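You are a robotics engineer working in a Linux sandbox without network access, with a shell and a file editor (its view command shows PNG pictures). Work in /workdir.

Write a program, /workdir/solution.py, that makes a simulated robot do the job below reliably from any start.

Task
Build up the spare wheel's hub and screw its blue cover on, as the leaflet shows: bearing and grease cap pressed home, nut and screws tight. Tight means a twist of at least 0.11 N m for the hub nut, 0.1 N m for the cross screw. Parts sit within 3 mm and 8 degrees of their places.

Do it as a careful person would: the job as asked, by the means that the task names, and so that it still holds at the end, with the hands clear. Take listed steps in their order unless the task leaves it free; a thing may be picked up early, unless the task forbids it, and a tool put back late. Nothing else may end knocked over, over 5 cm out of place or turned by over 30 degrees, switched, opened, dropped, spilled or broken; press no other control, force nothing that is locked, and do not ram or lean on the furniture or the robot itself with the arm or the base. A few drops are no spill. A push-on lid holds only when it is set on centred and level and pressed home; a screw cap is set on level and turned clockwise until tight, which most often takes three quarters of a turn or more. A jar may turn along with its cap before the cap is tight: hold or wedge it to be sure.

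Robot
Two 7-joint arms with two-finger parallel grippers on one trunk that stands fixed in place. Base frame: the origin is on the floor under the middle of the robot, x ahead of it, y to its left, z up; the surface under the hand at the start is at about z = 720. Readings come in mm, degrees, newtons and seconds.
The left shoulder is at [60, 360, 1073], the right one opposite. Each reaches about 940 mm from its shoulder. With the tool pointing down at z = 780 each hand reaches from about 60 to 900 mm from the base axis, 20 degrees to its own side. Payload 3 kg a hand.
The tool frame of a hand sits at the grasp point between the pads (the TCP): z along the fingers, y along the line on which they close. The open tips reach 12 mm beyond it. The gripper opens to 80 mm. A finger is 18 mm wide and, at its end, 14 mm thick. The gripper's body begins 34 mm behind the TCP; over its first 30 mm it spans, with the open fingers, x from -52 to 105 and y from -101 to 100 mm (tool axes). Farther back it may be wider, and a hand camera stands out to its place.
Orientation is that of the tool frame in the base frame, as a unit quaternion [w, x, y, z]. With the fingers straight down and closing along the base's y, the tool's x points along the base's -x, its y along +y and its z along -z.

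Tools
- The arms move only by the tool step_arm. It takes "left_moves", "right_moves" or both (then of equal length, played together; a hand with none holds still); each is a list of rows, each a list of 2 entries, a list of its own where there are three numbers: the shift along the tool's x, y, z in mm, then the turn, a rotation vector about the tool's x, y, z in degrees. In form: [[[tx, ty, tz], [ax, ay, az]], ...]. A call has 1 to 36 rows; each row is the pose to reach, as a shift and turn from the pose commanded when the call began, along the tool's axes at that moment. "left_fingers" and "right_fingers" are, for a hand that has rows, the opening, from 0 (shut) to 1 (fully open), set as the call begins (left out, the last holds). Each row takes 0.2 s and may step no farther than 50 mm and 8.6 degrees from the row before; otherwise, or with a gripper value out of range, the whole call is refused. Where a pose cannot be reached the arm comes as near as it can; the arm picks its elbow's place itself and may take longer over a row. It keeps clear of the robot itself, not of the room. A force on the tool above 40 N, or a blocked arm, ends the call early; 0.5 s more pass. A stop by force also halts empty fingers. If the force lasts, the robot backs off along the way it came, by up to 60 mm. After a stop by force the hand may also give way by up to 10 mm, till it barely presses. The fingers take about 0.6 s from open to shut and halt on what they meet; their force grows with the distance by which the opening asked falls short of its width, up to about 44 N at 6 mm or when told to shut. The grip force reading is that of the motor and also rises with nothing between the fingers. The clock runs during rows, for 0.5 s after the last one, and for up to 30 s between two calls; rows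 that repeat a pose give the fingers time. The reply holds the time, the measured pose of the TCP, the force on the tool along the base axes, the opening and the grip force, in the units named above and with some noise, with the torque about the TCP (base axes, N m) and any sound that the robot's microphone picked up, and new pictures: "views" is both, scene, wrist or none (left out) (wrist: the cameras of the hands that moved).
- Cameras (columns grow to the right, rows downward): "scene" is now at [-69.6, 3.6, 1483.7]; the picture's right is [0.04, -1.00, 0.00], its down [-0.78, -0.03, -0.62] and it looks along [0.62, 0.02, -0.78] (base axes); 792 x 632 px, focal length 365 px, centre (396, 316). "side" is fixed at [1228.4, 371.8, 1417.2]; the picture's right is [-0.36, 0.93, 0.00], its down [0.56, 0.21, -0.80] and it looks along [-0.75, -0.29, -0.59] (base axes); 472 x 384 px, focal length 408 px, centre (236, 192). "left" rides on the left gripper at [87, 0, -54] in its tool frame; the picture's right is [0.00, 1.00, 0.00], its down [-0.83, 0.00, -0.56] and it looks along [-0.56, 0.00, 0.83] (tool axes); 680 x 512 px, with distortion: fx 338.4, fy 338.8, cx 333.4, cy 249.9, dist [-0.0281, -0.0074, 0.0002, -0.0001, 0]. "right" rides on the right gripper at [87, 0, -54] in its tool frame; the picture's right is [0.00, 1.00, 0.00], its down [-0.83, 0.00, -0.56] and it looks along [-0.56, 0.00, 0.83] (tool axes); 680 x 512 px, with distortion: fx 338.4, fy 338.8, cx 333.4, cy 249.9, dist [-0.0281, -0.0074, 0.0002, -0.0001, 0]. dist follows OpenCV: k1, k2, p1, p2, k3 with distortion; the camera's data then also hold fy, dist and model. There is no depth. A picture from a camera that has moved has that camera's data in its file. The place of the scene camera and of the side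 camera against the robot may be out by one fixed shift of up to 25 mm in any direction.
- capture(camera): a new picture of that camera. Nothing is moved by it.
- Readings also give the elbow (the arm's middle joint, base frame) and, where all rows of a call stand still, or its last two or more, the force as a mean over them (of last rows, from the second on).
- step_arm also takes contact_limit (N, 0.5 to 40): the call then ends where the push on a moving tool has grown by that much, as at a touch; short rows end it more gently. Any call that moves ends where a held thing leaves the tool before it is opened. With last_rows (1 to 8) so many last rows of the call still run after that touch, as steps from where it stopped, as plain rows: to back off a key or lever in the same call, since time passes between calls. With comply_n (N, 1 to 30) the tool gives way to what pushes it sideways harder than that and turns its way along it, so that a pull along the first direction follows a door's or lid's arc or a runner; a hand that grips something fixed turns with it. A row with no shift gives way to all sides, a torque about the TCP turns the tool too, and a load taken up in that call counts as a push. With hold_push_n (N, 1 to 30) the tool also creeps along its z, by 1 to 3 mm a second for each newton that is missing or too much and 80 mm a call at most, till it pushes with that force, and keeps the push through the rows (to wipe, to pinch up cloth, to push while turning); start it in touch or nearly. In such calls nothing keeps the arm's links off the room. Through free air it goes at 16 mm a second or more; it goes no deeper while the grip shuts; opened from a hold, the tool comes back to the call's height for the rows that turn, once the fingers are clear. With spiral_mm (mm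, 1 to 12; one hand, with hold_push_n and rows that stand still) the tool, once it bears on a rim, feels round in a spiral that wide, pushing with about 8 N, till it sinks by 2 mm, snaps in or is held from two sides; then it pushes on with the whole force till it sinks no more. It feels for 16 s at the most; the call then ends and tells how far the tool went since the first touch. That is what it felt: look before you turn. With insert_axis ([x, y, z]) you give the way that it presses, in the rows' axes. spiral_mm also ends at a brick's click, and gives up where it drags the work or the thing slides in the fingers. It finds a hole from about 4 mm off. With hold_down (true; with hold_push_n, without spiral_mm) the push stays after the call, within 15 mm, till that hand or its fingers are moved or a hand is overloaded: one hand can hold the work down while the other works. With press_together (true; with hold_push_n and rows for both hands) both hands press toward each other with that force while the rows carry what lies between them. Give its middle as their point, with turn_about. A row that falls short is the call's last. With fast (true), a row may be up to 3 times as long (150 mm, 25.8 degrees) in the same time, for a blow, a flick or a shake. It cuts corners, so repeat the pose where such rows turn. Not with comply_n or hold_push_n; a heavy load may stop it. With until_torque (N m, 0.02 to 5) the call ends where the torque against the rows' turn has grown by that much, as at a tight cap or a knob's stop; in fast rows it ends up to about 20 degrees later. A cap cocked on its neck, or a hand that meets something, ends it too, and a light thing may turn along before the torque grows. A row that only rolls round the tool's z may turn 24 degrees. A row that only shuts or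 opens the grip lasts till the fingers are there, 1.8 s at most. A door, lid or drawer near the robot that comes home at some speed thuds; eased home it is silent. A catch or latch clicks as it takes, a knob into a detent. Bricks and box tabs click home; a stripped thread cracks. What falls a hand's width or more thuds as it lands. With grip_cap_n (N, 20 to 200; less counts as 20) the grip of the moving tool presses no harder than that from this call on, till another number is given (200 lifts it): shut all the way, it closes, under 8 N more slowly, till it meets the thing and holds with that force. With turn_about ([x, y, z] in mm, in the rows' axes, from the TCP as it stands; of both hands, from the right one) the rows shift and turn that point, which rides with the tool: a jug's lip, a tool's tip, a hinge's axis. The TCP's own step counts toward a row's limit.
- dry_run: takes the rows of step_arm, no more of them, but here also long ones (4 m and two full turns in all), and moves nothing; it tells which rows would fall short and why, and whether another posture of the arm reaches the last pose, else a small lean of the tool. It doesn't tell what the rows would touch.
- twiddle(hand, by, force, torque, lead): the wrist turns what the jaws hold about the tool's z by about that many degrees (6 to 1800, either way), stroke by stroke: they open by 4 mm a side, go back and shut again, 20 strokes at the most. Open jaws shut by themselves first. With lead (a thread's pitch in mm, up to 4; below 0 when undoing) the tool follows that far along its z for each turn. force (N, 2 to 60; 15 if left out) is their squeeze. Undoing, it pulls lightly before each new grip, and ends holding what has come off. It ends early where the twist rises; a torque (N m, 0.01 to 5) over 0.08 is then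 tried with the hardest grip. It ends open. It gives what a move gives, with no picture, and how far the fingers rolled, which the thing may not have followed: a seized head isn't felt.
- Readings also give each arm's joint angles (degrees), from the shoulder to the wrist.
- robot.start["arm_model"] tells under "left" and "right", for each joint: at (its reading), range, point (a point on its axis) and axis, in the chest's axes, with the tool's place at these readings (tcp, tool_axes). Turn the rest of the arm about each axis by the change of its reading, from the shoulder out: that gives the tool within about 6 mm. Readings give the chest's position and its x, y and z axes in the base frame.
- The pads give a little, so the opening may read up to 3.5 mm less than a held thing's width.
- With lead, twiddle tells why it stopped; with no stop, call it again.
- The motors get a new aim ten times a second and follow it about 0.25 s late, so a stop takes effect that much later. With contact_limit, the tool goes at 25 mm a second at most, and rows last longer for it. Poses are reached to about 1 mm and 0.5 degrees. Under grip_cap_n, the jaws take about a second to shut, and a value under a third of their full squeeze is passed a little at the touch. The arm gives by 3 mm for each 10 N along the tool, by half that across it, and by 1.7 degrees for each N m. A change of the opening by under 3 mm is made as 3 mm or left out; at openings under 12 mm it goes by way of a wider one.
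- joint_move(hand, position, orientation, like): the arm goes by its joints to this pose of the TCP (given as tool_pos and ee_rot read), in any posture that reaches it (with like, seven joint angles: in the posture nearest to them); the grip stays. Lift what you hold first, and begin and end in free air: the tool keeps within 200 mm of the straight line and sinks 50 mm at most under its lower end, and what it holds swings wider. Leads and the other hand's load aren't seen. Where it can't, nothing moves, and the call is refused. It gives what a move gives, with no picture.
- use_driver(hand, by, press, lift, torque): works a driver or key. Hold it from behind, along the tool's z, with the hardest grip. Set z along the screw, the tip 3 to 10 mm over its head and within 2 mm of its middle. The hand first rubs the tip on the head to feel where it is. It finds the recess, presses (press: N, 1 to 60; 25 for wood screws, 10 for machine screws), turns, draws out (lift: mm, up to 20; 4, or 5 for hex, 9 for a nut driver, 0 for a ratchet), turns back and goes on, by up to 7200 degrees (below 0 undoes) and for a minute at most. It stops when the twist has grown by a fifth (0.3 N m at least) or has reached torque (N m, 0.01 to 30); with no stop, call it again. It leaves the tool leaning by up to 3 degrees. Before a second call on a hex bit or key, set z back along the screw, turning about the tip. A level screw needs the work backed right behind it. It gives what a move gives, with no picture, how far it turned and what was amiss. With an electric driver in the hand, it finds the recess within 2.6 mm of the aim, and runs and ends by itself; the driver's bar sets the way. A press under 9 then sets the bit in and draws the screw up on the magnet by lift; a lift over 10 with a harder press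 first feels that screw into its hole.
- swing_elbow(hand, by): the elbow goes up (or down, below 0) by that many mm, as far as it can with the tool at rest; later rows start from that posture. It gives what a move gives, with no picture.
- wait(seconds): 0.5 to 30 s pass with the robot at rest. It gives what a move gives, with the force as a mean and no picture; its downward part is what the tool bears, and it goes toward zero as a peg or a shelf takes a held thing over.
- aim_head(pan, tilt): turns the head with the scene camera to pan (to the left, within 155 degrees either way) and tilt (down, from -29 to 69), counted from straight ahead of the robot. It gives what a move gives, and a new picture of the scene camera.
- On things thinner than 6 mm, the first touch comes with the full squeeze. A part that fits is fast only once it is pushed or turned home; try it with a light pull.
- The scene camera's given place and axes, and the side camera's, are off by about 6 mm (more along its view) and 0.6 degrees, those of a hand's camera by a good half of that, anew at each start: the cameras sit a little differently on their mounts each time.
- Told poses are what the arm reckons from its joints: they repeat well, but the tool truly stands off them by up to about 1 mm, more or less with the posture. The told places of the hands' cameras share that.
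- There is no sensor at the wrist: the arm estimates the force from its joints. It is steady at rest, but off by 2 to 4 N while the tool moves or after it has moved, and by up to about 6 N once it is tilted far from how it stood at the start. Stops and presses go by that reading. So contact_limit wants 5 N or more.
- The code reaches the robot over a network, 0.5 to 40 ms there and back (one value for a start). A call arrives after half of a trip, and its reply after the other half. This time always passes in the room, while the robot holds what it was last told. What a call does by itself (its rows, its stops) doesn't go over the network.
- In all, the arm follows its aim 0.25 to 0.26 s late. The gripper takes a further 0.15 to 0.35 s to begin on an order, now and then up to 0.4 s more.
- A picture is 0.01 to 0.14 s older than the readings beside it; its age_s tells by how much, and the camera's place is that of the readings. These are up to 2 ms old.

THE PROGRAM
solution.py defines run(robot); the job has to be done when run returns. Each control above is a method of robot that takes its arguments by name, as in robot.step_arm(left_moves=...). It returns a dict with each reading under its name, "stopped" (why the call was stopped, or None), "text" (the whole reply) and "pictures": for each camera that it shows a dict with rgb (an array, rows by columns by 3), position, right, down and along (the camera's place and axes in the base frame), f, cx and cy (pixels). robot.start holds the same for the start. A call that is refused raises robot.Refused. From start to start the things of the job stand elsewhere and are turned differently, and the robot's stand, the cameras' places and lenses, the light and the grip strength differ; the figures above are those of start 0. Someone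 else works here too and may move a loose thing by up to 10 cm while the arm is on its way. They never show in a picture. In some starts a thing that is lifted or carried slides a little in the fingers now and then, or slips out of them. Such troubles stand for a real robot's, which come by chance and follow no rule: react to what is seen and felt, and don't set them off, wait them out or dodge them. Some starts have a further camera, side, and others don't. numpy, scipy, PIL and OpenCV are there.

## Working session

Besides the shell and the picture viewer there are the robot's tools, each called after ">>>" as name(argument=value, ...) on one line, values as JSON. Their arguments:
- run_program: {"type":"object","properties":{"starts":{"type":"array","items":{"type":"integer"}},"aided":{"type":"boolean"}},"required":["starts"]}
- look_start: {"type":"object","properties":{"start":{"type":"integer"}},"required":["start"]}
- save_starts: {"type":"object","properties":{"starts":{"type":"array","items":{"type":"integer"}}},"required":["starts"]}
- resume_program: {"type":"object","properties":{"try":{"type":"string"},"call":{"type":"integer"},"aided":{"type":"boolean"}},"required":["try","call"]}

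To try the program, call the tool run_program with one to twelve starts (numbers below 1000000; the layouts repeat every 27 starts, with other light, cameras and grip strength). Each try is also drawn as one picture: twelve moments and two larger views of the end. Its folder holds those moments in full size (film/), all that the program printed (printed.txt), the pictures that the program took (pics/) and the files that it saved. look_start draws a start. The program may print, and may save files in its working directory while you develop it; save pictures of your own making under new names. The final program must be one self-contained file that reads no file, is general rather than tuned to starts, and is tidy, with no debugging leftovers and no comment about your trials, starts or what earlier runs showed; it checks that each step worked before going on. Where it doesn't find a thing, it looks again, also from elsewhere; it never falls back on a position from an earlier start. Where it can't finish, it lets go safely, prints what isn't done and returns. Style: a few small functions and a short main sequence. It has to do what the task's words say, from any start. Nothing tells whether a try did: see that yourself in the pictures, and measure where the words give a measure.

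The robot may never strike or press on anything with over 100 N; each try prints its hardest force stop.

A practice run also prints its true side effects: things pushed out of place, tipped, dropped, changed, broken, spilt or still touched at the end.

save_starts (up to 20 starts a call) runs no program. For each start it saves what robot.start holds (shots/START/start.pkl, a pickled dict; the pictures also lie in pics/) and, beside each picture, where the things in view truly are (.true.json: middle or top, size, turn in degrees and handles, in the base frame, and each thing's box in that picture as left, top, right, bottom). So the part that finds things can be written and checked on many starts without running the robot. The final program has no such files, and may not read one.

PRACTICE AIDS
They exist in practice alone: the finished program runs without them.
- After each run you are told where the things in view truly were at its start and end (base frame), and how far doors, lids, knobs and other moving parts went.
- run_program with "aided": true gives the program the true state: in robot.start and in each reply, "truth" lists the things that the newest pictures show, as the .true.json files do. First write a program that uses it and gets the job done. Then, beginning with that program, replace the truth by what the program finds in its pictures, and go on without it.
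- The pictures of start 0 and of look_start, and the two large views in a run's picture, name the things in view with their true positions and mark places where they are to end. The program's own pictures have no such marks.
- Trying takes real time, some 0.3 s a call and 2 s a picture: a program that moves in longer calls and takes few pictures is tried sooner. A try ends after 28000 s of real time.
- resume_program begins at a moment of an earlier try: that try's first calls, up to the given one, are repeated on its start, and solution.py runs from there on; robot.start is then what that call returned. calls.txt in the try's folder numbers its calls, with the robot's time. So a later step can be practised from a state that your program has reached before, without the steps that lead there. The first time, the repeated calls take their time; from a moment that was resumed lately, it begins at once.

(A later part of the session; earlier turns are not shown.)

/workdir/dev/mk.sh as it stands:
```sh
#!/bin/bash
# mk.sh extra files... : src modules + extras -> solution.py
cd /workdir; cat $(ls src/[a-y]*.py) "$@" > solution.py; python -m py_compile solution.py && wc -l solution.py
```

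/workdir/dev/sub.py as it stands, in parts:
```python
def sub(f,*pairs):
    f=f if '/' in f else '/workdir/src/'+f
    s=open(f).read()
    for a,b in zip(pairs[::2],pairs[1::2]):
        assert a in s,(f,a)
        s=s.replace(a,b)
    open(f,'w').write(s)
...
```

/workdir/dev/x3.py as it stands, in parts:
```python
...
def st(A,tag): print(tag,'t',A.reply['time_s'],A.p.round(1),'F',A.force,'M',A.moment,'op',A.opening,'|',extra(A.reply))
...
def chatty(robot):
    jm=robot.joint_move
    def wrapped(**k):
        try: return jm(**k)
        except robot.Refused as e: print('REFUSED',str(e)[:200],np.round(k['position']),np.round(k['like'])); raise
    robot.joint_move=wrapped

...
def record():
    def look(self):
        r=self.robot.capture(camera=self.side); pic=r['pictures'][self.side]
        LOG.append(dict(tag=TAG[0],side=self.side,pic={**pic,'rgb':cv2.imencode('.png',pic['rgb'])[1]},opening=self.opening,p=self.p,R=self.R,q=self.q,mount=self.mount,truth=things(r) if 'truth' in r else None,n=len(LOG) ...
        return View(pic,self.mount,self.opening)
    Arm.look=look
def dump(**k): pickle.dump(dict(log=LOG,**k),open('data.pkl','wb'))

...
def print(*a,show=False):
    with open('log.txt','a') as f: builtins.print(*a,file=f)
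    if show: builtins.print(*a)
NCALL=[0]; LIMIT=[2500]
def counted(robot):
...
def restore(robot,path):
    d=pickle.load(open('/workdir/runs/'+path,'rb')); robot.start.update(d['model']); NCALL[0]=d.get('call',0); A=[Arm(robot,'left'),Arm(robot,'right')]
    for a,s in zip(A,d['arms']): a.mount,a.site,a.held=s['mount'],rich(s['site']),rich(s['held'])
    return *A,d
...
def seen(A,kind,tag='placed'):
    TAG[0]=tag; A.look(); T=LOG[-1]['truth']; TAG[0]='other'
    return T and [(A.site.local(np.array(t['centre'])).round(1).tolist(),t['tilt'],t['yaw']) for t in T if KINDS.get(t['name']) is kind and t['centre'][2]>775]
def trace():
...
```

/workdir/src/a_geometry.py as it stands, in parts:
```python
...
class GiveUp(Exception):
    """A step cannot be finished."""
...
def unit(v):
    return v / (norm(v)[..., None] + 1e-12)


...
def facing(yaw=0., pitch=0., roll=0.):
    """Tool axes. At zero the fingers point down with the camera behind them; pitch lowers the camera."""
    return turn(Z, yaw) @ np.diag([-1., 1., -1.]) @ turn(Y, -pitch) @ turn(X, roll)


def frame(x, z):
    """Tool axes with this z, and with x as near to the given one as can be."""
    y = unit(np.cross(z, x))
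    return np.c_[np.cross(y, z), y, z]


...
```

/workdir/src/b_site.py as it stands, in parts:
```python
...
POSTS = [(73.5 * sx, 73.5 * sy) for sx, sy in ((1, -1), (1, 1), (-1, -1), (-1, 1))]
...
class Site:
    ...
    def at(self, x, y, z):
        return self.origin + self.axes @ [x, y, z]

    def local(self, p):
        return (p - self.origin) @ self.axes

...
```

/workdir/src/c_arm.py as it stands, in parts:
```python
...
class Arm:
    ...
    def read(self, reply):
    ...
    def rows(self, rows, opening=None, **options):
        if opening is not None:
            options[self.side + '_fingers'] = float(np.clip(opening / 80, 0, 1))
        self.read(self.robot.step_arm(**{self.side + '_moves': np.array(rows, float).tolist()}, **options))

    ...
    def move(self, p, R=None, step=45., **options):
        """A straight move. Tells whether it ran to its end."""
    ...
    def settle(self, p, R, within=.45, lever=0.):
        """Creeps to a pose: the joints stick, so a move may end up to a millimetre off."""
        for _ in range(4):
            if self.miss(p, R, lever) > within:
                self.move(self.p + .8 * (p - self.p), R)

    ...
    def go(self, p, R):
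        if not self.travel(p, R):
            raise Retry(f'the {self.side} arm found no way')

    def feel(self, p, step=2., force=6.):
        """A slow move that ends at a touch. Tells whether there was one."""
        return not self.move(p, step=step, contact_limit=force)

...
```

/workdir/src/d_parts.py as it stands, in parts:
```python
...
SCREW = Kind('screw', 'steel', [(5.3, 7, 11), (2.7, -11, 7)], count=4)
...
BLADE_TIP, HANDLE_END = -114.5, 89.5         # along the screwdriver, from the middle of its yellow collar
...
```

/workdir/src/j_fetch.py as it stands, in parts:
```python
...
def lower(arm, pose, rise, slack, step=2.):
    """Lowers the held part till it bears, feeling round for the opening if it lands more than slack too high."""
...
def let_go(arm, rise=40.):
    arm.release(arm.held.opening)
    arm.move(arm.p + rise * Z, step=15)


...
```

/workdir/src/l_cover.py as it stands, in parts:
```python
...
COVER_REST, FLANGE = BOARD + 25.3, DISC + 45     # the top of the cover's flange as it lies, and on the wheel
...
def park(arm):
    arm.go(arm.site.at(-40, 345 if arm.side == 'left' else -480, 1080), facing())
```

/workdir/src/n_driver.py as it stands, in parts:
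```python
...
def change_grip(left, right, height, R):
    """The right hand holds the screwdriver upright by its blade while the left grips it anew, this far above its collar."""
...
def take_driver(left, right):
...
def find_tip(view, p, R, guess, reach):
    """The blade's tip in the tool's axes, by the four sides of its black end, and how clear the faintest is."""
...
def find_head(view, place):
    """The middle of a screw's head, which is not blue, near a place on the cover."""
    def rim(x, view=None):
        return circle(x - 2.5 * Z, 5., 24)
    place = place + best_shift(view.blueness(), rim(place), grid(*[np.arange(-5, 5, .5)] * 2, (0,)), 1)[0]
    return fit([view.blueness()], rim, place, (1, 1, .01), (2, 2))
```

```bash
cd /workdir; cat src/n_driver.py src/y_main.py dev/x3.py dev/e12.py dev/e13.py dev/off.py
```

```text
# ---------------------------------------------------------------- the screwdriver

MEETING = np.array([560., 40., 1060.])        # where its collar is when one hand holds it for the other
HANDLE, BLADE = 33.5, 5.                      # their widths


def reach_in(arm, p, R, width):
    """Comes along the tool's z and grips the screwdriver, which the other hand holds."""
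    arm.release(width + 25)
    arm.go(p - 70 * R[:, 2], R)
    arm.move(p - 30 * R[:, 2], R)
    arm.settle(p - 30 * R[:, 2], R)
    if not arm.feel(p, step=4, force=8) or norm(arm.p - p) < 3:
        arm.settle(p, R)
        arm.grip()
        st(arm, 'reach in')
        if .6 * width < arm.opening < width + 3:
            return
    draw_back(arm)
    raise Retry(f'the {arm.side} hand missed the screwdriver')


def draw_back(arm):
    arm.release(arm.opening + 25)
    arm.move(arm.p - 70 * arm.R[:, 2], step=20)


def change_grip(left, right, height, R):
    """The right hand holds the screwdriver upright by its blade while the left grips it anew, this far above its collar."""
    grasp, driver, slant = left.held, Part(DRIVER, MEETING), turn(X, 45.) @ frame(-Z, -Y)
    upright = frame(Y, Z) @ frame(grasp.flat, grasp.axis).T
    left.go(MEETING - upright @ grasp.offset, upright)
    reach_in(right, MEETING - 32 * Z, frame(-Z, Y), BLADE)
    draw_back(left)
    left.site.parts.append(driver)
    left.go(MEETING + 60 * Z - 140 * slant[:, 2], slant)
    reach_in(left, MEETING + height * Z, R, HANDLE)
    left.site.parts.remove(driver)
    left.held = Grasp(driver, left.p, left.R, HANDLE)
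    left.held.flat = Y @ left.R
    draw_back(right)
    park(right)


def take_driver(left, right):
    site = left.site
    part = next_part(left, DRIVER)
    others = [other for other in site.parts if other is not part]
    for along, roll in ((50, 0), (50, 15), (35, 0), (35, 15), (0, 0), (0, 15), (0, -15)):
        R = frame(-part.axis, -Z) @ turn(X, roll)
        grasp = Grasp(part, part.centre + along * part.axis + Z, R, HANDLE)
        if min(room(site, grasp.p, R, grasp.opening, others)) > 3 and np.isfinite(left.effort(grasp.before(50), R)):
            print('  driver grasp', along, roll)
            take(left, grasp)
            left.held.flat, left.site.driver_grasp = -Z, grasp
            st(left, 'driver')
            left.go(site.at(30, 300, 980), facing(-90))
            return change_grip(left, right, 67, frame(-X, -Z))
    raise GiveUp('the screwdriver is out of reach')


def find_tip(view, p, R, guess, reach):
    """The blade's tip in the tool's axes, by the four sides of its black end, and how clear the faintest is."""
    offsets = guess + grid(*[np.arange(-reach, reach, .2)] * 2, (0,))
    sides = ((grid((-2.5, -1.7, -.9), (-3,), (0,)), -Y), (grid((-2.5, -1.7, -.9), (3,), (0,)), Y),
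             (grid((0,), (-2, -1.2, 1.2, 2), (0,)), X), (grid((-2.7,), (-1, 0, 1), (0,)), -X))

    def light(points):
        return sample(view.log.mean(2), view.project(p + (offsets[:, None] + points) @ R.T)).mean(1)
    steps = np.array([light(side + .7 * out) - light(side - .7 * out) for side, out in sides])
    best = (np.sign(steps) * np.sqrt(np.abs(steps))).sum(0).argmax()
    return offsets[best], steps[:, best].min()


def find_head(view, place):
    """The middle of a screw's head, which is not blue, near a place on the cover."""
    def rim(x, view=None):
        return circle(x - 2.5 * Z, 5., 24)
    place = place + best_shift(view.blueness(), rim(place), grid(*[np.arange(-5, 5, .5)] * 2, (0,)), 1)[0]
    return fit([view.blueness()], rim, place, (1, 1, .01), (2, 2))


# ---------------------------------------------------------------- the job

def measure_wheel(left, right):
    pictures = left.robot.start['pictures']
    centre, _ = max((find_wheel(View(pictures[name])) for name in ('scene', 'left', 'right')), key=lambda found: found[1])
    centre[2] = DISC
    learn_site(right, centre.copy())
    park(right)
    leaflet = find_leaflet(View(left.robot.capture(camera='scene')['pictures']['scene']))
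    learn_site(left, centre.copy())
    left.site.leaflet = right.site.leaflet = leaflet
    print('  leaflet', leaflet)


def recover(arm):
    """Gets the hand clear and empty after a step went wrong."""
    if not arm.held:
        arm.release(min(arm.opening + 8, 80))
    arm.move(arm.p + 40 * Z, step=15)
    if arm.held:
        set_down(arm)


def persist(step, arm, *details):
    """Does a step, and does it again if it goes wrong."""
    for attempt in range(8):
        try:
            if attempt:
                recover(arm)
            return step(arm, *details)
        except Retry as trouble:
            print(f'{trouble}: trying again')
    raise GiveUp('it went wrong too often')


def steps(left, right):
    return [('measure the wheel', measure_wheel, left, right),
            ('press the bearing in', press_on, left, BEARING, 16),
            ('put the spacer on', slide_on, left, SPACER),
            ('put the dust seal on', slide_on, left, SEAL),
            ('put the washer on', slide_on, left, WASHER),
            ('tighten the hub nut', screw_nut, left),
            ('press the grease cap on', press_on, left, CAP, 20),
            *[(f'seat bush {i + 1}', seat_bush, left, post) for i, post in enumerate(POSTS)],
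            ('fit the cover', fit_cover, right, left),
            *[(f'put screw {i + 1} in', start_screw, left, post) for i, post in enumerate(POSTS)],
            ('take the screwdriver', take_driver, left, right)]

import pickle
np.set_printoptions(suppress=True,precision=2,linewidth=200)
STD=('time_s','tool_pos','ee_rot','_force','mean force','_moment','_opening','joint angles','_elbow','chest','head pan','joints allow','stops so far')
def extra(r): return ' ; '.join(l[:90] for l in r['text'].split('\n') if not any(k in l.split(':')[0] for k in STD))
def st(A,tag): print(tag,'t',A.reply['time_s'],A.p.round(1),'F',A.force,'M',A.moment,'op',A.opening,'|',extra(A.reply))
def things(r):
    t=r['truth']; return t if isinstance(t,list) else t['things']
def tell(A,names):
    r=A.robot.capture(camera=A.side)
    T=[t for t in things(r) if t['name'] in names]
    print('   truth',[(t['name'],t['centre'],t['tilt'],t['yaw']) for t in T]); return T
def must(ok):
    if not ok: raise GiveUp('move failed')
def setup(robot,k=7,c=(437.4,214.5)):
    if 'arm_model' not in robot.start:
        d=pickle.load(open('/workdir/shots/%d/start.pkl'%k,'rb')); robot.start['arm_model']=d['arm_model']
    L=Arm(robot,'left'); R=Arm(robot,'right'); S=L.site=R.site=Site(np.r_[c[:2],DISC]); return L,R,S
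KINDS={'ball bearing':BEARING,'spacer':SPACER,'dust seal':SEAL,'axle washer':WASHER,'hub nut':NUT,'grease cap':CAP,'rubber bush':BUSH,'cross screw':SCREW,'cross screwdriver':DRIVER,'blue cover':COVER}
def chatty(robot):
    jm=robot.joint_move
    def wrapped(**k):
        try: return jm(**k)
        except robot.Refused as e: print('REFUSED',str(e)[:200],np.round(k['position']),np.round(k['like'])); raise
    robot.joint_move=wrapped

LOG=[]; TAG=['']
def record():
    def look(self):
        r=self.robot.capture(camera=self.side); pic=r['pictures'][self.side]
        LOG.append(dict(tag=TAG[0],side=self.side,pic={**pic,'rgb':cv2.imencode('.png',pic['rgb'])[1]},opening=self.opening,p=self.p,R=self.R,q=self.q,mount=self.mount,truth=things(r) if 'truth' in r else None,n=len(LOG)))
        return View(pic,self.mount,self.opening)
    Arm.look=look
def dump(**k): pickle.dump(dict(log=LOG,**k),open('data.pkl','wb'))

import builtins
OUT=[]
def print(*a,show=False):
    with open('log.txt','a') as f: builtins.print(*a,file=f)
    if show: builtins.print(*a)
NCALL=[0]; LIMIT=[2500]
def counted(robot):
    for name in ('step_arm','capture','joint_move','use_driver','wait','aim_head','twiddle','dry_run','swing_elbow'):
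        def wrap(fn):
            def g(**k):
                r=fn(**k); NCALL[0]+=1; s=str(r.get('stopped'))
                if NCALL[0]>LIMIT[0]: raise GiveUp('too many calls')
                if s!='None' and not ('as much as was' in s or 'it sank' in s) :
                    side=k.get('hand') or ('left' if 'left_moves' in k else 'right')
                    import traceback; print('STOP call',NCALL[0],s[:80],side,r[side+'_tool_pos'],r[side+'_force'],r[side+'_joint angles'],'>'.join(f.name for f in traceback.extract_stack()[-8:-1]))
                return r
            return g
        setattr(robot,name,wrap(getattr(robot,name)))
def plain(o):
    if isinstance(o,Kind): return ('KIND',o.name)
    if isinstance(o,(Part,Grasp,Site)): return ('OBJ',type(o).__name__,{k:plain(v) for k,v in o.__dict__.items() if k!='views'})
    if isinstance(o,list): return [plain(v) for v in o]
    if isinstance(o,dict): return ('DICT',[(plain(k),plain(v)) for k,v in o.items()])
    return o
def rich(o):
    if isinstance(o,list): return [rich(v) for v in o]
    if isinstance(o,tuple) and o and isinstance(o[0],str):
        if o[0]=='KIND': return [k for k in globals().values() if isinstance(k,Kind) and k.name==o[1]][0]
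        if o[0]=='DICT': return {rich(k):rich(v) for k,v in o[1]}
        x=Site(np.zeros(3)) if o[1]=='Site' else object.__new__(globals()[o[1]]); x.__dict__.update({k:rich(v) for k,v in o[2].items()})
        if o[1]=='Part': x.views=[]
        return x
    return o
def checkpoint(name,L,R,**more):
    L.hold()
    pickle.dump(dict(call=NCALL[0],model={k:L.robot.start[k] for k in ('arm_model','chest position','chest axes')},arms=[dict(mount=A.mount,site=plain(A.site),held=plain(A.held)) for A in (L,R)],**more),open('ck_%s.pkl'%name,'wb')); print('CHECKPOINT',name,'call',NCALL[0])
def restore(robot,path):
    d=pickle.load(open('/workdir/runs/'+path,'rb')); robot.start.update(d['model']); NCALL[0]=d.get('call',0); A=[Arm(robot,'left'),Arm(robot,'right')]
    for a,s in zip(A,d['arms']): a.mount,a.site,a.held=s['mount'],rich(s['site']),rich(s['held'])
    return *A,d
def nearest_truth(part,T):
    T=[t for t in T if KINDS.get(t['name']) is part.kind]
    return min(T,key=lambda t:norm(part.centre-t['centre'])) if T else None
def seen(A,kind,tag='placed'):
    TAG[0]=tag; A.look(); T=LOG[-1]['truth']; TAG[0]='other'
    return T and [(A.site.local(np.array(t['centre'])).round(1).tolist(),t['tilt'],t['yaw']) for t in T if KINDS.get(t['name']) is kind and t['centre'][2]>775]
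def trace():
    global look_again,survey
    la,sv=look_again,survey
    def look_again(arm,part):
        TAG[0]='again'; f=la(arm,part); T=LOG[-1]['truth']; t=T and nearest_truth(part,T)
        print('  again',part.kind.name,'t',arm.reply['time_s'],'%.2f->%.2f'%(part.score,f.score if f else 0),'tilt %d->%d'%(part.tilt,f.tilt if f else -1),*(['err',part.centre-t['centre'],f and f.centre-t['centre'],t['tilt']] if t else [])); TAG[0]='other'; return f
    def survey(arm,attempt=0):
        TAG[0]='parts'; n=len(LOG); sv(arm,attempt); TAG[0]='other'; print('  survey',len(LOG)-n,'t',arm.reply['time_s'],' '.join('%s(%d,%d|%d|%.2f)'%(p.kind.name.split()[-1],*arm.site.local(p.centre)[:2],p.tilt,p.score) for p in arm.site.parts))
FROM='040_start7/ck_12.pkl'; UNTIL=99; BUDGET=400; STRICT=True
def run(robot):
    record(); chatty(robot); counted(robot); trace()
    if FROM: L,R,d=restore(robot,FROM); first=d['step']
    else: L,R,first=Arm(robot,'left'),Arm(robot,'right'),0
    LIMIT[0]=NCALL[0]+BUDGET
    try:
        for i,(name,*step) in list(enumerate(steps(L,R)))[first:UNTIL]:
            TAG[0]='wheel' if i==0 else 'other'
            step[0](*step[1:]) if STRICT else persist(*step)
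            kind=[k for k in step if isinstance(k,Kind)] or {screw_nut:[NUT],seat_bush:[BUSH],start_screw:[SCREW]}.get(step[0])
            print('DONE',name,'t',L.reply['time_s'],seen(L,kind[0]) if kind else '')
            checkpoint(str(i+1),L,R,step=i+1)
    except (GiveUp,Retry) as e: print('GIVEUP',name,e,show=True)
    finally: dump(left=(L.site.origin,L.site.yaw,L.mount))
FROM='041_start7/ck_14.pkl'
def run(robot):
    record(); chatty(robot); counted(robot); trace()
    L,R,d=restore(robot,FROM); S=L.site; LIMIT[0]=NCALL[0]+260
    try:
        take_driver(L,R); TAG[0]='tip'; tip=183*Z
        for post in POSTS[1::-1]:
            head=S.at(*post,FLANGE+4.5); Rr=facing(0)
            def scr():
                T=[t for t in things(robot.capture(camera='left')) if t['name']=='cross screw' and norm(t['centre']-head)<20]; return T and (T[0]['centre'][2],T[0]['yaw'])
            for i in range(2):
                Rr=facing(60)
                L.go(head+15*Z+18*unit(S.at(0,0,FLANGE)-head)-Rr@tip,Rr)
                v=L.look(); head,q=find_head(v,head); tip,c=find_tip(v,L.p,L.R,tip,7); print('head',head,q,'tip',tip,c,scr())
                L.move(head+6*Z-Rr@tip,Rr); L.settle(head+6*Z-Rr@tip,Rr,.4,lever=183)
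                L.read(robot.use_driver(hand='left',by=30 if post==POSTS[1] or i else 200,press=15,lift=0,torque=.2)); st(L,'driven'); print(L.q[6],L.p+L.R@tip-head,scr())
                done=False
                for j in range(16):
                    if L.q[6]<-185: break
                    L.rows([[[0,0,0],[0,0,15]]]*4,turn_about=tip.tolist(),hold_push_n=15); print('  ',L.q[6],L.moment[2],L.force,(L.p+L.R@tip-head).round(1),scr(),extra(L.reply)[:90])
                    if abs(L.moment[2])>1.2 or 'crack' in L.reply['text']: done=True; break
                L.rows([[[0,0,0],[0,0,-6]]]*2,turn_about=tip.tolist()); st(L,'back')
                L.move(L.p+15*Z,step=3); st(L,'up')
                if done: break
    except (GiveUp,Retry) as e: print('GIVEUP',e,show=True)
    finally: dump()
import pickle,time,glob,sys
for f in sorted(glob.glob('/workdir/src/[a-y]*.py')): exec(compile(open(f).read(),f,'exec'))
np.set_printoptions(suppress=True,precision=1,linewidth=200)
class Fake:
    def __init__(s,k): s.start=pickle.load(open(f'/workdir/shots/{k}/start.pkl','rb'))
def arms(k,c):
    r=Fake(k); L=Arm(r,'left'); R=Arm(r,'right'); S=L.site=R.site=Site(np.r_[c[:2],DISC]); return L,R,S

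def load(path):
    d=pickle.load(open(path,'rb'))
    for l in d['log']: l['pic']['rgb']=cv2.imdecode(l['pic']['rgb'],1)
    return d
def views(d,tag,side='left',mount=None): return [View(l['pic'],l['mount'] if mount is None else mount,l['opening']) for l in d['log'] if l['tag']==tag and l['side']==side]
def truths(d):
    out=[]
    for l in d['log']:
        for t in l['truth'] or []:
            if not any(o['name']==t['name'] and norm(np.subtract(o['centre'],t['centre']))<6 for o in out): out.append(t)
    return out
def draw(v,P,s=2,col=(0,255,0),im=None):
    if im is None: im=cv2.resize(v.picture['rgb'][:,:,::-1],None,fx=s,fy=s,interpolation=cv2.INTER_CUBIC)
    for p in (P if np.iscomplexobj(P) else v.project(P)).ravel(): cv2.circle(im,(int(round((p.real+.5)*s-.5)),int(round((p.imag+.5)*s-.5))),0 if s<4 else 1,col,-1)
    return im
sys.path.insert(0,'/workdir/dev')
from mont import mont
_x=open('/workdir/dev/x3.py').read(); exec(_x[_x.index('def rich'):_x.index('def checkpoint')]); exec(_x[_x.index('KINDS='):_x.index('def chatty')])
def from_ck(path):
    d=pickle.load(open('/workdir/runs/'+path,'rb')); r=Fake(int(path.split('start')[1].split('/')[0])%27); r.start.update(d['model']); A=[Arm(r,'left'),Arm(r,'right')]
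    for a,s in zip(A,d['arms']): a.mount,a.site,a.held=s['mount'],rich(s['site']),rich(s['held'])
    return A
```

```bash
cd /workdir; for r in 043 044 045 046; do echo == $r; cut -c1-330 runs/${r}_start7/log.txt | head -34; done 2>&1 | head -120
```

```text
== 043
  driver grasp 50 0
  again screwdriver t 850.4 1.58->1.58 tilt 86->86 err [  0.59 -13.94  -2.7 ] [  0.57 -13.46  -2.7 ] 0
driver t 857.5 [336.7 477.  793.6] F [-0.2  2.6  0.6] M [-0.33 -0.04  0.05] op 32.2 | 
reach in t 878.5 [ 559.7   39.8 1027.9] F [ 0.8  1.3 -3. ] M [0.15 0.18 0.01] op 5.1 | 
reach in t 893.8 [ 560.    40.1 1127.2] F [-0.8  1.1  1.3] M [-0.13 -0.07 -0.03] op 28.6 | 
held [-0.27 -0.5  67.2 ] [ 0.    0.01 -1.  ] 28.6
   truth [('cross screwdriver', [559.0, 44.0, 1046.0], 87, 95.0)]
after t 893.8 [ 560.    40.1 1127.2] F [-0.8  1.1  1.3] M [-0.13 -0.07 -0.03] op 28.6 | 
CHECKPOINT driver call 594
tip t 903.8 [ 407.8  114.9 1062.5] F [0.4 1.5 1.2] M [-0.2   0.12  0.02] op 28.6 | 
tip t 910.0 [ 407.8  114.5 1062.9] F [ 1.2 -0.3  1.1] M [-0.06  0.17  0.03] op 28.6 | 
tip t 912.9 [ 408.   114.5 1062.8] F [-0.9  1.2  1.3] M [-0.25 -0.1  -0.06] op 28.6 | 
touch t 925.5 [ 438.   114.8 1006.2] F [-1.7  1.3  0.9] M [-0.13 -0.16  0.09] op 28.6 | stopped in row 19 (left hand): the force on the tool changed by as much as was asked; the 
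== 044
  driver grasp 50 0
  again screwdriver t 851.9 1.58->1.58 tilt 86->86 err [  0.59 -13.94  -2.7 ] [  0.57 -13.6   -2.7 ] 0
driver t 859.7 [337.5 476.3 792.9] F [ 0.1  0.6 -1.3] M [-0.11  0.06  0.  ] op 32.2 | 
reach in t 883.5 [ 559.7   39.7 1028.2] F [-0.2  1.5 -2. ] M [0.17 0.49 0.03] op 5.1 | 
reach in t 900.4 [ 560.2   39.6 1126.8] F [-0.1  0.8  1.7] M [-0.34 -0.03  0.07] op 28.6 | 
held [-0.2  0.4 66.8] [ 0.01  0.   -1.  ] 28.6
(array([ -1.  ,  -0.25, 183.  ]), np.float64(0.40713922175846695))
STOP call 600 stopped (left hand): the force on the tool passed its limit at 40 N (the reading left [559.5, 592.0, 1039.3] [-0.3, -0.6, 1.0] [-18.7, 2.5, -6.1, 120.3, -0.5, 57.4, -100.2] _run_code><module>>run>go>travel><genexpr>>by_joints
GIVEUP the left arm was stopped on its way
== 045
  driver grasp 50 0
  again screwdriver t 850.4 1.58->1.58 tilt 86->86 err [  0.59 -13.94  -2.7 ] [  0.6  -13.48  -2.7 ] 0
driver t 859.9 [337.9 476.3 793.1] F [ 0.1  0.5 -1.4] M [-0.12  0.02  0.02] op 32.2 | 
reach in t 883.9 [ 559.7   39.3 1027.5] F [ 0.   1.5 -1.9] M [0.13 0.48 0.16] op 4.9 | 
reach in t 900.0 [ 560.1   40.  1127.1] F [0.4 0.9 1.5] M [-0.06  0.03  0.03] op 28.6 | 
held [-0.17 -0.27 67.1 ] [ 0.  0. -1.] 28.6
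head [509.78 142.12 827.65] 0.4411764705882353 tip [ -0.4  -2.  183. ] 0.2710364 [([71.4, 75.3, 815.8], 0, 16.0), ([72.3, -71.7, 816.8], 0, -20.0)]
over t 912.8 [ 509.6  143.7 1016.3] F [-0.1  0.5  1.4] M [-0.09 -0.01 -0.1 ] op 28.6 | 
[-0.15 -0.42  5.65] [ 23.   -4.5   2.7 132.4   0.3  52.2  25.5]
STOP call 610 the twist has grown left [510.1, 142.6, 1006.5] [-1.3, 1.1, 5.4] [17.5, -4.1, 8.2, 133.8, 1.1, 49.2, -34.5] _run_module_as_main>_run_code><module>>run
['turned: 384.0', 'stopped: the twist has grown']
driven t 955.0 [ 510.1  142.6 1006.5] F [-1.3  1.1  5.4] M [-0.31  0.12  0.74] op 28.6 | turned: 384.0 ; stopped: the twist has grown
[ 17.5  -4.1   8.2 133.8   1.1  49.2 -34.5] [ 0.01 -0.01 -1.  ] [ 1.48 -2.83 -4.13] [([72.3, -71.7, 815.8], 0, -45.0)]
STOP call 613 stopped in row 1 (left hand): the force on the tool passed its limit at 44 N (th left [510.6, 142.5, 1011.7] [-1.0, 1.5, 0.1] [17.5, -4.3, 8.2, 133.3, 0.9, 49.9, -35.8] _run_module_as_main>_run_code><module>>run>move>rows
head [509.24 141.59 827.65] 0.47058823529411764 tip [  1.   -1.2 183. ] 0.22501683 [([71.4, 74.3, 815.8], 0, 16.0), ([71.3, -72.7, 815.8], 0, -45.0)]
over t 964.6 [ 511.4  144.  1016.6] F [-0.4  1.5  0.3] M [-0.14 -0.03  0.1 ] op 28.6 | 
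[0.06 0.48 5.97] [ 19.2  -4.2   6.2 131.9   1.   52.5  24.6]
STOP call 625 the twist has grown left [510.9, 141.5, 1006.5] [-0.6, 1.3, 2.5] [20.7, -3.5, 5.0, 133.0, 0.8, 50.2, -36.7] _run_module_as_main>_run_code><module>>run
['turned: 0.0', 'stopped: the twist has grown']
driven t 977.4 [ 510.9  141.5 1006.5] F [-0.6  1.3  2.5] M [-0.18 -0.03  0.1 ] op 28.9 | turned: 0.0 ; stopped: the twist has grown
[ 20.7  -3.5   5.  133.    0.8  50.2 -36.7] [ 0.   -0.01 -1.  ] [ 1.01 -1.16 -4.15] [([71.3, -72.7, 815.8], 0, -45.0)]
head [510.03 288.74 827.65] 0.38235294117647056 tip [  1.6  -0.8 183. ] 0.09261894 [([71.4, 74.3, 815.8], 0, 16.0), ([71.3, -72.7, 815.8], 0, -45.0)]
over t 987.6 [ 512.6  289.6 1017. ] F [-0.4  1.1 -0.5] M [-0.31 -0.05  0.02] op 28.9 | 
[ 0.97 -0.31  6.35] [ 11.9 -11.4  -3.  140.   -0.7  51.4   9.3]
STOP call 640 the twist has grown left [511.1, 290.3, 1006.6] [0.8, 1.1, 0.4] [15.0, -11.4, -6.5, 141.9, -0.2, 48.2, -28.8] _run_module_as_main>_run_code><module>>run
['turned: 0.0', 'stopped: the twist has grown']
driven t 1007.3 [ 511.1  290.3 1006.6] F [0.8 1.1 0.4] M [-0.09 -0.19 -0.01] op 28.9 | turned: 0.0 ; stopped: the twist has grown
[ 15.  -11.4  -6.5 141.9  -0.2  48.2 -28.8] [ 0.02 -0.02 -1.  ] [ 2.53 -2.29 -4.01] [([71.4, 74.3, 815.8], 0, -21.0), ([71.3, -72.7, 815.8], 0, -45.0)]
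head [508.42 288.25 827.65] 0.38235294117647056 tip [  4.8  -0.8 183. ] 0.110818386 [([71.4, 74.3, 815.8], 0, -21.0), ([71.3, -72.7, 815.8], 0, -45.0)]
over t 1015.2 [ 514.2  289.1 1016.8] F [-0.6  0.7 -0.3] M [-0.17  0.04  0.02] op 28.9 | 
[-0.12  0.4   6.18] [  7.5 -10.9   1.4 139.4   0.3  51.8   8.8]
STOP call 654 the twist has grown left [512.6, 286.6, 1006.2] [-1.1, 1.3, 1.3] [10.8, -10.8, -1.7, 141.4, 0.1, 48.4, -28.6] _run_module_as_main>_run_code><module>>run
['turned: 4.0', 'stopped: the twist has grown']
driven t 1027.7 [ 512.6  286.6 1006.2] F [-1.1  1.3  1.3] M [-0.3  -0.12  0.  ] op 28.9 | turned: 4.0 ; stopped: the twist has grown
== 046
  driver grasp 50 0
  again screwdriver t 850.4 1.58->1.58 tilt 86->86 err [  0.59 -13.94  -2.7 ] [  0.53 -13.44  -2.7 ] 0
driver t 859.7 [337.  476.4 792.7] F [ 0.   0.9 -0.7] M [-0.11 -0.01  0.02] op 32.2 | 
reach in t 885.8 [ 560.    40.8 1028.3] F [-1.4  2.5 -2.3] M [0.26 0.38 0.11] op 4.9 | 
reach in t 902.7 [ 559.8   39.8 1127. ] F [0.1 1.1 2.5] M [-0.15  0.08  0.08] op 28.6 | 
head [510.47 288.27 827.65] 0.47058823529411764 tip [  0.4  -1.2 183. ] 0.19096375 (816.0, 16.0)
STOP call 613 the twist has grown left [507.5, 291.6, 1006.9] [0.2, 0.4, 1.1] [22.4, -12.0, -13.7, 142.0, -3.2, 49.3, -25.2] _run_module_as_main>_run_code><module>>run
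driven t 941.0 [ 507.5  291.6 1006.9] F [0.2 0.4 1.1] M [-0.04  0.09  0.  ] op 28.9 | turned: 5.0 ; stopped: the twist has grown
-25.2 [-2.85  1.45 -3.74] (816.0, -21.0)
   -37.3 1.23 [-1.8  0.6 13.8] [-0.5  0.1 -4. ] (816.0, -21.0) 
back t 943.4 [ 509.   290.5 1006.5] F [-0.9  0.1 14.2] M [-0.22  0.11  0.02] op 31.2 | 
up t 944.9 [ 507.8  291.  1015.2] F [-0.2  0.3 -0.1] M [-0.21 -0.01 -0.01] op 31.2 | 
head [510.15 141.38 827.65] 0.29411764705882354 tip [ -0.2   0.8 183. ] 0.04749298 (817.0, -20.0)
driven t 979.1 [ 508.5  139.6 1006.3] F [-0.1  1.1  5.5] M [-0.49 -0.14  0.09] op 30.9 | turned: 199.0
-118.7 [-1.9  -0.8  -4.35] (816.0, 142.0)
   -134.0 -0.04 [ 0.9  1.9 13.3] [-1.2  0.  -4.2] (816.0, 127.0) 
   -148.7 0.04 [-0.9  1.6 15.6] [-0.7  0.2 -4.3] (816.0, 111.0) 
   -164.0 -0.04 [-2.   0.6 13.7] [-1.2  0.4 -4.2] (816.0, 96.0) 
   -178.8 -0.04 [-0.5  2.1 13.8] [-0.7  0.  -4.4] (816.0, 81.0) 
   -194.1 0.02 [-1.3  1.7 14.8] [-1.3  0.3 -4.3] (816.0, 66.0) 
back t 986.9 [ 511.3  139.9 1006.1] F [-0.6  0.8 15.1] M [-0.23 -0.02 -0.06] op 30.7 | 
up t 988.5 [ 509.6  141.2 1014.5] F [-1.4  1.7 -0.5] M [-0.33 -0.05  0.06] op 30.6 | 
head [509.4  141.83 827.65] 0.3235294117647059 tip [  2.8   0.6 183. ] 0.1663456 (816.0, 72.0)
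driven t 1023.9 [ 512.   141.8 1005.6] F [1.2 1.1 7.4] M [-0.39 -0.04  0.  ] op 28.7 | turned: 29.0
-81.8 [ 2.29  1.68 -5.06] (816.0, -103.0)
   -96.4 0.08 [-1.4  2.3 14.7] [ 2.5  0.9 -5.4] (816.0, -118.0) 
   -111.6 -0.12 [ 1.   0.4 14. ] [ 2.5  1.1 -5.3] (815.0, -133.0) 
   -126.7 0.01 [-0.8  0.7 13.8] [ 2.9  0.5 -5.3] (815.0, -143.0) 
   -139.4 1.63 [-1.   1.  13.5] [ 2.7  1.8 -6. ] (815.0, -143.0) 
back t 1030.3 [ 511.6  144.  1004.7] F [-0.6  1.6 13.1] M [-0.32  0.07  0.37] op 29.0 | 
up t 1032.0 [ 509.6  144.5 1005.7] F [ -0.4  -0.9 -20.4] M [-0.27 -0.05  0.59] op 29.0 | 
```

View /workdir/start0/pics/000_scene.png

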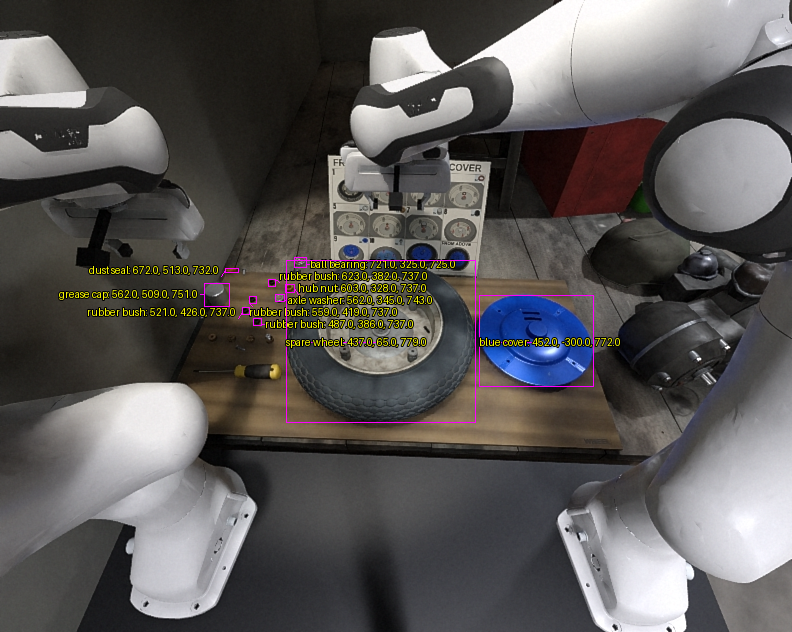

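```bash
cd /workdir; cat dev/v5.py dev/p1.py dev/sub.py; python dev/v5.py 2>&1 | cut -c1-260 | head -40
```

```text
import json,glob,numpy as np
seen=set()
for k in range(27):
    T={}
    for f in glob.glob(f'shots/{k}/pics/*.true.json')+glob.glob(f'shots/{k}/*.true.json'):
        j=json.load(open(f)); j=j if isinstance(j,list) else j['things']
        for t in j: T[(t['name'],tuple(t['centre']))]=t
    w=[t['centre'] for t in T.values() if t['name']=='spare wheel']+[np.add(t['centre'],(-125,-280,0)).tolist() for t in T.values() if t['name']=='axle washer']; w=w[0]
    out=[]
    for t in T.values():
        x,y,z=t['centre'][0]-w[0],t['centre'][1]-w[1],t['centre'][2]
        n=t['name']
        if n in('grease cap',) or (n in('ball bearing','spacer','dust seal','hub nut','rubber bush','axle washer') and (t['tilt']>5 or y>440)) or (n=='cross screw' and t['tilt']>5): out.append('%s(%d,%d,%d|%d)'%(n.split()[-1][:4],x,y,z-700,t['tilt']))
    print(k,w[:2],' '.join(sorted(out)))
exec(open('/workdir/dev/off.py').read())
L,R,S=arms(7,(537,65))
S.leaflet=(0,0,225)
res=[]
for side in (1,-1):
  fine=(grid(np.linspace(-9,9,7),np.linspace(0,14,5),np.arange(12,-9.1,-1.))+40*Y)*[1,side,1]
  for yaw,pitch,roll in grid(np.arange(60,130,2),np.arange(16,40,2),np.arange(10,50,3)):
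    Rr=facing(yaw,pitch,side*roll)
    f=fine@Rr.T; o=(fine*[1,-1,1])@Rr.T; h=hand_points(np.zeros(3),Rr,80); rest=np.r_[h[-len(BODY):],o]
    for Z0 in (723,725,727):
        dz=Z0-f[:,2].min()
        low=f[f[:,2]+dz<732.3]
        lo=460-low[:,1].min(); hi=485-max(h[:,1].max(),f[:,1].max()); cl=(hi-lo)/2
        if cl<.5: continue
        y=(lo+hi)/2; ff=f+[0,y,dz]
        hs=[ff[np.abs(ff[:,1]-a)<1.6,2].min(initial=740)-720 for a in (465,469,473,477,480)]
        res.append((cl,side,yaw,pitch,roll,np.array(hs),y,dz,Rr,Z0,rest[:,2].min()+dz))
for Z0 in (723,725,727):
  for H in (734,738,742,745):
    for side in (1,-1):
      c=[r for r in res if r[9]==Z0 and r[10]>=H and r[1]==side]
      if c:
        r=max(c,key=lambda r:r[0]); print(Z0,H,'%.1f'%r[0],*r[1:6],'%.0f'%r[10],np.array([L.effort(S.at(x,*r[6:8]),r[8]) for x in (-70,100,280)]),(r[8][:,2]*100).round(),(r[1]*r[8][:,1]*100).round())
def sub(f,*pairs):
    f=f if '/' in f else '/workdir/src/'+f
    s=open(f).read()
    for a,b in zip(pairs[::2],pairs[1::2]):
        assert a in s,(f,a)
        s=s.replace(a,b)
    open(f,'w').write(s)
def cut(f,a,b,new):
    "replace from a up to (not including) b; b None = to the end"
    f=f if '/' in f else '/workdir/src/'+f
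    s=open(f).read(); i=s.index(a); j=len(s) if b is None else s.index(b,i+1)
    open(f,'w').write(s[:i]+new+s[j:])
0 [437.0, 65.0] cap(125,444,51|0) scre(-33,337,36|80) scre(225,407,34|90) scre(73,471,24|81) seal(235,448,32|37) spac(239,258,30|45)
1 [437.0, 65.0] bush(-58,469,25|0) cap(-40,368,51|0) scre(131,472,31|180) scre(86,408,36|80)
2 [537.0, 65.0] bear(239,286,32|31) bush(225,468,25|0) bush(4,452,37|0) cap(141,446,51|0) scre(79,423,36|80) scre(93,372,36|80)
3 [487.0, 115.0] bush(190,453,37|0) cap(106,450,51|0) scre(-54,357,36|80) scre(-86,451,36|80) seal(10,465,32|37)
4 [537.0, 65.0] bush(137,468,25|180) cap(128,399,51|0) scre(-12,464,30|38) scre(-54,338,36|80) scre(2,466,24|81) seal(236,395,32|35) spac(255,334,25|180)
5 [537.0, 165.0] bush(171,452,37|0) cap(-6,456,51|0) scre(-54,347,36|80) scre(235,389,31|125) spac(238,309,30|51)
6 [437.0, 65.0] bush(191,473,28|90) bush(264,269,28|90) bush(55,476,28|149) cap(117,410,51|0) scre(-62,391,36|80) scre(33,382,36|80) seal(2,445,35|0)
7 [437.0, 215.0] cap(152,439,51|0) scre(-43,374,36|80) scre(-43,404,36|80)
8 [437.0, 65.0] cap(117,410,51|0) scre(-12,468,24|80) scre(-63,338,36|80) scre(47,358,36|80) seal(213,445,35|0) spac(239,273,30|45)
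9 [437.0, 115.0] bush(181,449,37|0) cap(117,410,51|0) scre(-43,343,36|80) scre(-50,411,36|80) scre(58,473,24|80)
10 [437.0, 165.0] bush(174,451,37|0) cap(117,410,51|0) scre(-13,439,36|80) scre(-47,349,36|80)
11 [487.0, 115.0] bush(47,453,37|0) cap(-6,456,51|0) scre(-31,364,36|80) seal(201,441,35|0)
12 [537.0, 115.0] bush(238,463,25|0) cap(139,438,51|0) scre(66,409,36|80) scre(99,355,36|80) seal(-8,454,35|0)
13 [537.0, 65.0] bush(-35,454,37|0) cap(110,440,51|0) scre(-45,341,36|80) scre(-56,378,36|80) scre(13,456,36|77)
14 [537.0, 65.0] cap(111,458,51|0) scre(-38,348,36|80) scre(-7,466,30|123) scre(37,344,36|80)
15 [437.0, 115.0] bush(-23,459,37|0) cap(131,445,51|0) scre(-32,374,36|80) scre(-41,342,36|80) scre(58,366,36|80)
16 [537.0, 115.0] cap(216,457,50|12) scre(-61,371,36|80) scre(0,243,36|80) scre(144,428,36|80) seal(34,444,35|0)
17 [437.0, 65.0] cap(117,410,51|0) scre(-35,428,36|80) scre(9,465,30|38)
18 [487.0, 115.0] bush(-83,456,37|0) bush(27,474,28|90) cap(52,385,51|0) scre(-58,362,36|80) scre(238,404,31|180) seal(214,451,35|0)
19 [437.0, 115.0] bush(-74,458,37|0) cap(51,439,51|0) nut(244,350,30|90) scre(-63,414,36|80) scre(202,448,36|80)
20 [537.0, 65.0] bush(-52,469,28|90) bush(187,470,28|90) cap(188,403,51|0) scre(-19,468,24|80) scre(-58,355,36|80) scre(0,247,36|80) seal(235,463,30|27)
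21 [437.0, 165.0] bush(66,469,26|11) cap(152,395,51|0) scre(-24,440,36|80) scre(244,356,24|81) seal(236,402,32|35)
22 [587.0, 65.0] bear(238,292,33|34) bush(161,458,37|0) cap(106,451,51|0) scre(22,361,36|80) scre(8,458,35|73)
23 [487.0, 115.0] bear(237,293,33|38) bush(-3,469,28|26) cap(48,397,51|0) scre(117,457,36|80) scre(5,239,36|80) scre(59,467,24|80)
24 [487.0, 115.0] bush(-38,458,37|0) cap(104,402,51|0) scre(166,372,36|80) scre(92,475,24|81) seal(213,449,35|0)
25 [487.0, 65.0] cap(115,459,51|0) scre(-28,376,36|80) scre(-35,338,36|80) scre(18,420,36|80)
26 [437.0, 115.0] cap(117,410,51|0) scre(-37,365,36|80) scre(-47,336,36|80) scre(43,409,36|80) seal(185,447,35|0)
```

```bash
cd /workdir; cat > /tmp/ed.py <<'EOF'
exec(open('/workdir/dev/sub.py').read())
open('/workdir/src/n_driver.py','a').write('''

def aim_driver(arm, post):
    """Measures a screw's head and the driver's tip, and brings the tip over the head. Returns both."""
    grasp, R = arm.held, facing(40)
    head = arm.site.at(*post, FLANGE + 4.5)
    tip = grasp.offset + BLADE_TIP * grasp.axis
    arm.go(head + 15 * Z + 18 * unit(arm.site.at(0, 0, head[2]) - head) - R @ tip, R)
    view = arm.look()
    head, share = find_head(view, head)
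    found, clear = find_tip(view, arm.p, arm.R, tip, 7)
    print('  head', arm.site.local(head), share, 'tip', found, clear)
    if clear > 0:
        tip, grasp.axis = found, -unit(found)
        grasp.offset = tip - BLADE_TIP * grasp.axis
    arm.move(head + 7 * Z - R @ tip, R)
    arm.settle(head + 7 * Z - R @ tip, R, .4, lever=tip[2])
    return head, tip


def draw_out(arm, tip):
    """Lifts the driver out of a screw's head, turning it back while the twist wedges it there."""
    top = arm.p[2] + 18
    for _ in range(8):
        if abs(arm.moment[2]) < .25 and not arm.feel(arm.p + (top - arm.p[2]) * Z, force=10):
            return
        arm.rows([[np.zeros(3), -2 * Z]] * 2, turn_about=tip.tolist())
        st(arm, '  back')
    raise GiveUp('the screwdriver is stuck in a screw')


def tighten(arm, post):
    """Drives a screw till the twist rises with the tip deep in its head."""
    for _ in range(5):
        head, tip = aim_driver(arm, post)
        arm.read(arm.robot.use_driver(hand=arm.side, by=2400, press=12, lift=4, torque=.35))
        depth = head[2] - (arm.p + arm.R @ tip)[2]
        st(arm, 'driven %.1f' % depth)
        tight = 'twist has grown' in str(arm.stopped) and depth > 2.5
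        draw_out(arm, tip)
        print('  ', seen(arm, SCREW))
        if tight:
            return
    raise GiveUp('a screw does not get tight')


def lay_driver_back(left, right):
    grasp = left.site.driver_grasp
    left.go(left.p + 60 * Z, left.R)
    change_grip(left, right, -grasp.offset @ grasp.axis, frame(-Z, -Y))
    left.go(left.site.at(30, 300, 980), facing(-90))
    lower(left, (grasp.p, grasp.R), 12, 20)
    st(left, 'laid')
    let_go(left)
    park(left)
''')
sub('y_main.py',"""            ('take the screwdriver', take_driver, left, right)]""","""            ('take the screwdriver', take_driver, left, right),
            *[(f'tighten screw {i % 4 + 1}', tighten, left, post) for i, post in enumerate(2 * POSTS)],
            ('lay the screwdriver back', lay_driver_back, left, right)]""")
EOF
python /tmp/ed.py
cat > dev/e13.py <<'EOF'
FROM='041_start7/ck_14.pkl'
def run(robot):
    record(); chatty(robot); counted(robot); trace()
    L,R,d=restore(robot,FROM); S=L.site; LIMIT[0]=NCALL[0]+300
    try:
        take_driver(L,R); TAG[0]='tip'
        for post in POSTS[:2]*2: tighten(L,post)
        lay_driver_back(L,R)
    except (GiveUp,Retry) as e: print('GIVEUP',e,show=True)
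    finally: dump()
EOF
dev/mk.sh dev/x3.py dev/e13.py
```

```text
1640 solution.py
```

>>> resume_program(try="041_start7", call=562, aided=true)

```text
start 7: the program ran to its end; ended at 1129 s after 129 calls; force stops 0; side effects: none; picture: runs/047_start7/film.png
truly, at the start (base frame, mm): spacer middle [601.0, 540.0, 737.0], turned -175.0 degrees; dust seal middle [652.0, 560.0, 735.0], turned -30.0 degrees; axle washer middle [562.0, 495.0, 743.0], turned -90.0 degrees; rubber bush middle [491.0, 645.0, 737.0], turned 145.0 degrees; rubber bush middle [460.0, 591.0, 737.0], turned -167.0 degrees; rubber bush middle [487.0, 536.0, 737.0], turned -90.0 degrees; rubber bush middle [605.0, 492.0, 737.0], turned -37.0 degrees; blue cover middle [452.0, -150.0, 772.0], turned -90.0 degrees; ball bearing middle [666.0, 471.0, 737.0], turned 89.0 degrees; hub nut middle [562.0, 555.0, 737.0], turned -90.0 degrees; grease cap middle [589.0, 654.0, 751.0], turned 146.0 degrees; cross screw middle [394.0, 619.0, 736.0], turned 20.0 degrees; cross screw middle [394.0, 589.0, 736.0], turned -82.0 degrees; cross screw middle [432.0, 536.0, 743.0], turned -90.0 degrees; cross screw middle [432.0, 489.0, 743.0], turned -90.0 degrees; spare wheel middle [437.0, 215.0, 779.0], turned -90.0 degrees
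truly, at the end (base frame, mm): blue cover middle [436.0, 214.0, 837.0], turned -90.0 degrees; grease cap middle [436.0, 216.0, 803.0], turned -113.0 degrees; cross screw middle [394.0, 620.0, 736.0], turned 76.0 degrees; cross screw middle [395.0, 589.0, 736.0], turned -27.0 degrees; cross screw middle [509.0, 290.0, 816.0], turned -21.0 degrees; cross screw middle [510.0, 143.0, 816.0], turned -47.0 degrees; cross screwdriver middle [342.0, 539.0, 747.0], turned 89.0 degrees; old engine middle [586.0, -606.0, 852.0], turned -90.0 degrees
```

```bash
cd /workdir; cut -c1-250 runs/047_start7/log.txt
```

```text
  driver grasp 50 0
  again screwdriver t 850.4 1.58->1.58 tilt 86->86 err [  0.59 -13.94  -2.7 ] [  0.58 -13.44  -2.7 ] 0
driver t 862.7 [336.5 476.2 793. ] F [-1.4  1.5 -0.9] M [-0.16  0.06 -0.08] op 32.4 | 
reach in t 887.2 [ 560.1   39.9 1027.8] F [-0.2  3.4 -0.8] M [-0.13  0.24  0.07] op 4.9 | 
reach in t 904.5 [ 560.   40. 1127.] F [-0.6  1.5  1.8] M [-0.33 -0.07  0.04] op 28.6 | 
  head [ 72.73 -73.12 827.5 ] 0.38235294117647056 tip [ -0.89  -1.93 181.5 ] 0.111720085
STOP call 615 the twist has grown left [508.8, 142.6, 1005.5] [-1.4, 1.9, -0.6] [19.2, -3.9, 6.5, 133.6, 1.1, 49.8, -127.7] _run_module_as_main>_run_code><module>>run>tighten
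driven 3.7 t 970.2 [ 508.8  142.6 1005.5] F [-1.4  1.9 -0.6] M [-0.23 -0.13 -0.01] op 30.6 | turned: 460.0 ; stopped: the twist has grown
   [([71.4, 75.3, 815.8], 0, 16.0), ([72.3, -71.7, 815.8], 0, -47.0)]
  head [ 71.34  75.16 827.5 ] 0.5294117647058824 tip [  1.31  -0.73 181.5 ] 0.26699305
STOP call 626 the twist has grown left [510.9, 288.9, 1005.3] [-0.2, 1.9, 0.5] [16.6, -10.8, -7.6, 141.2, -1.6, 49.4, -32.8] _run_module_as_main>_run_code><module>>run>tighten
driven 3.8 t 1005.4 [ 510.9  288.9 1005.3] F [-0.2  1.9  0.5] M [-0.3   0.09  0.  ] op 30.9 | turned: 20.0 ; stopped: the twist has grown
   [([71.4, 75.3, 815.8], 0, -21.0), ([72.3, -71.7, 815.8], 0, -47.0)]
  head [ 71.83 -73.34 827.5 ] 0.38235294117647056 tip [  1.91  -0.13 181.5 ] 0.22277021
STOP call 637 the twist has grown left [510.8, 141.7, 1004.6] [-1.0, 1.2, 1.3] [25.1, -3.5, 0.8, 133.3, -0.5, 49.7, 43.0] _run_module_as_main>_run_code><module>>run>tighten
driven 4.6 t 1035.5 [ 510.8  141.7 1004.6] F [-1.   1.2  1.3] M [-0.21 -0.11  0.07] op 31.9 | turned: 0.0 ; stopped: the twist has grown
   [([71.4, 75.3, 815.8], 0, -21.0), ([72.3, -71.7, 815.8], 0, -47.0)]
  head [ 71.36  74.98 827.5 ] 0.47058823529411764 tip [  3.11   0.87 181.5 ] 0.23953128
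STOP call 648 the twist has grown left [510.5, 290.0, 1004.6] [-0.6, 2.5, 1.7] [8.3, -11.0, 0.7, 141.9, -0.2, 48.4, 45.4] _run_module_as_main>_run_code><module>>run>tighten
driven 4.6 t 1063.2 [ 510.5  290.  1004.6] F [-0.6  2.5  1.7] M [-0.33 -0.01 -0.09] op 32.6 | turned: 0.0 ; stopped: the twist has grown
   [([71.4, 75.3, 815.8], 0, -21.0), ([72.3, -71.7, 815.8], 0, -47.0)]
reach in t 1083.7 [ 559.9   39.9 1027.5] F [-1.3  3.2 -1.7] M [-0.12  0.3   0.01] op 5.1 | 
reach in t 1099.3 [ 560.2   39.5 1109.9] F [-1.8  3.8  5.6] M [ 0.21 -0.03  0.18] op 32.8 | 
REFUSED it found no way there; nothing moved [337. 476. 780.] [-71.  14.  31. 165. -66.   8. -65.]
laid t 1122.9 [336.8 475.8 748.9] F [-1.6  1.2  5.5] M [-0.16  0.24  0.03] op 32.8 | stopped in row 8 (left hand): the force on the tool changed by as much as was asked; the c
```

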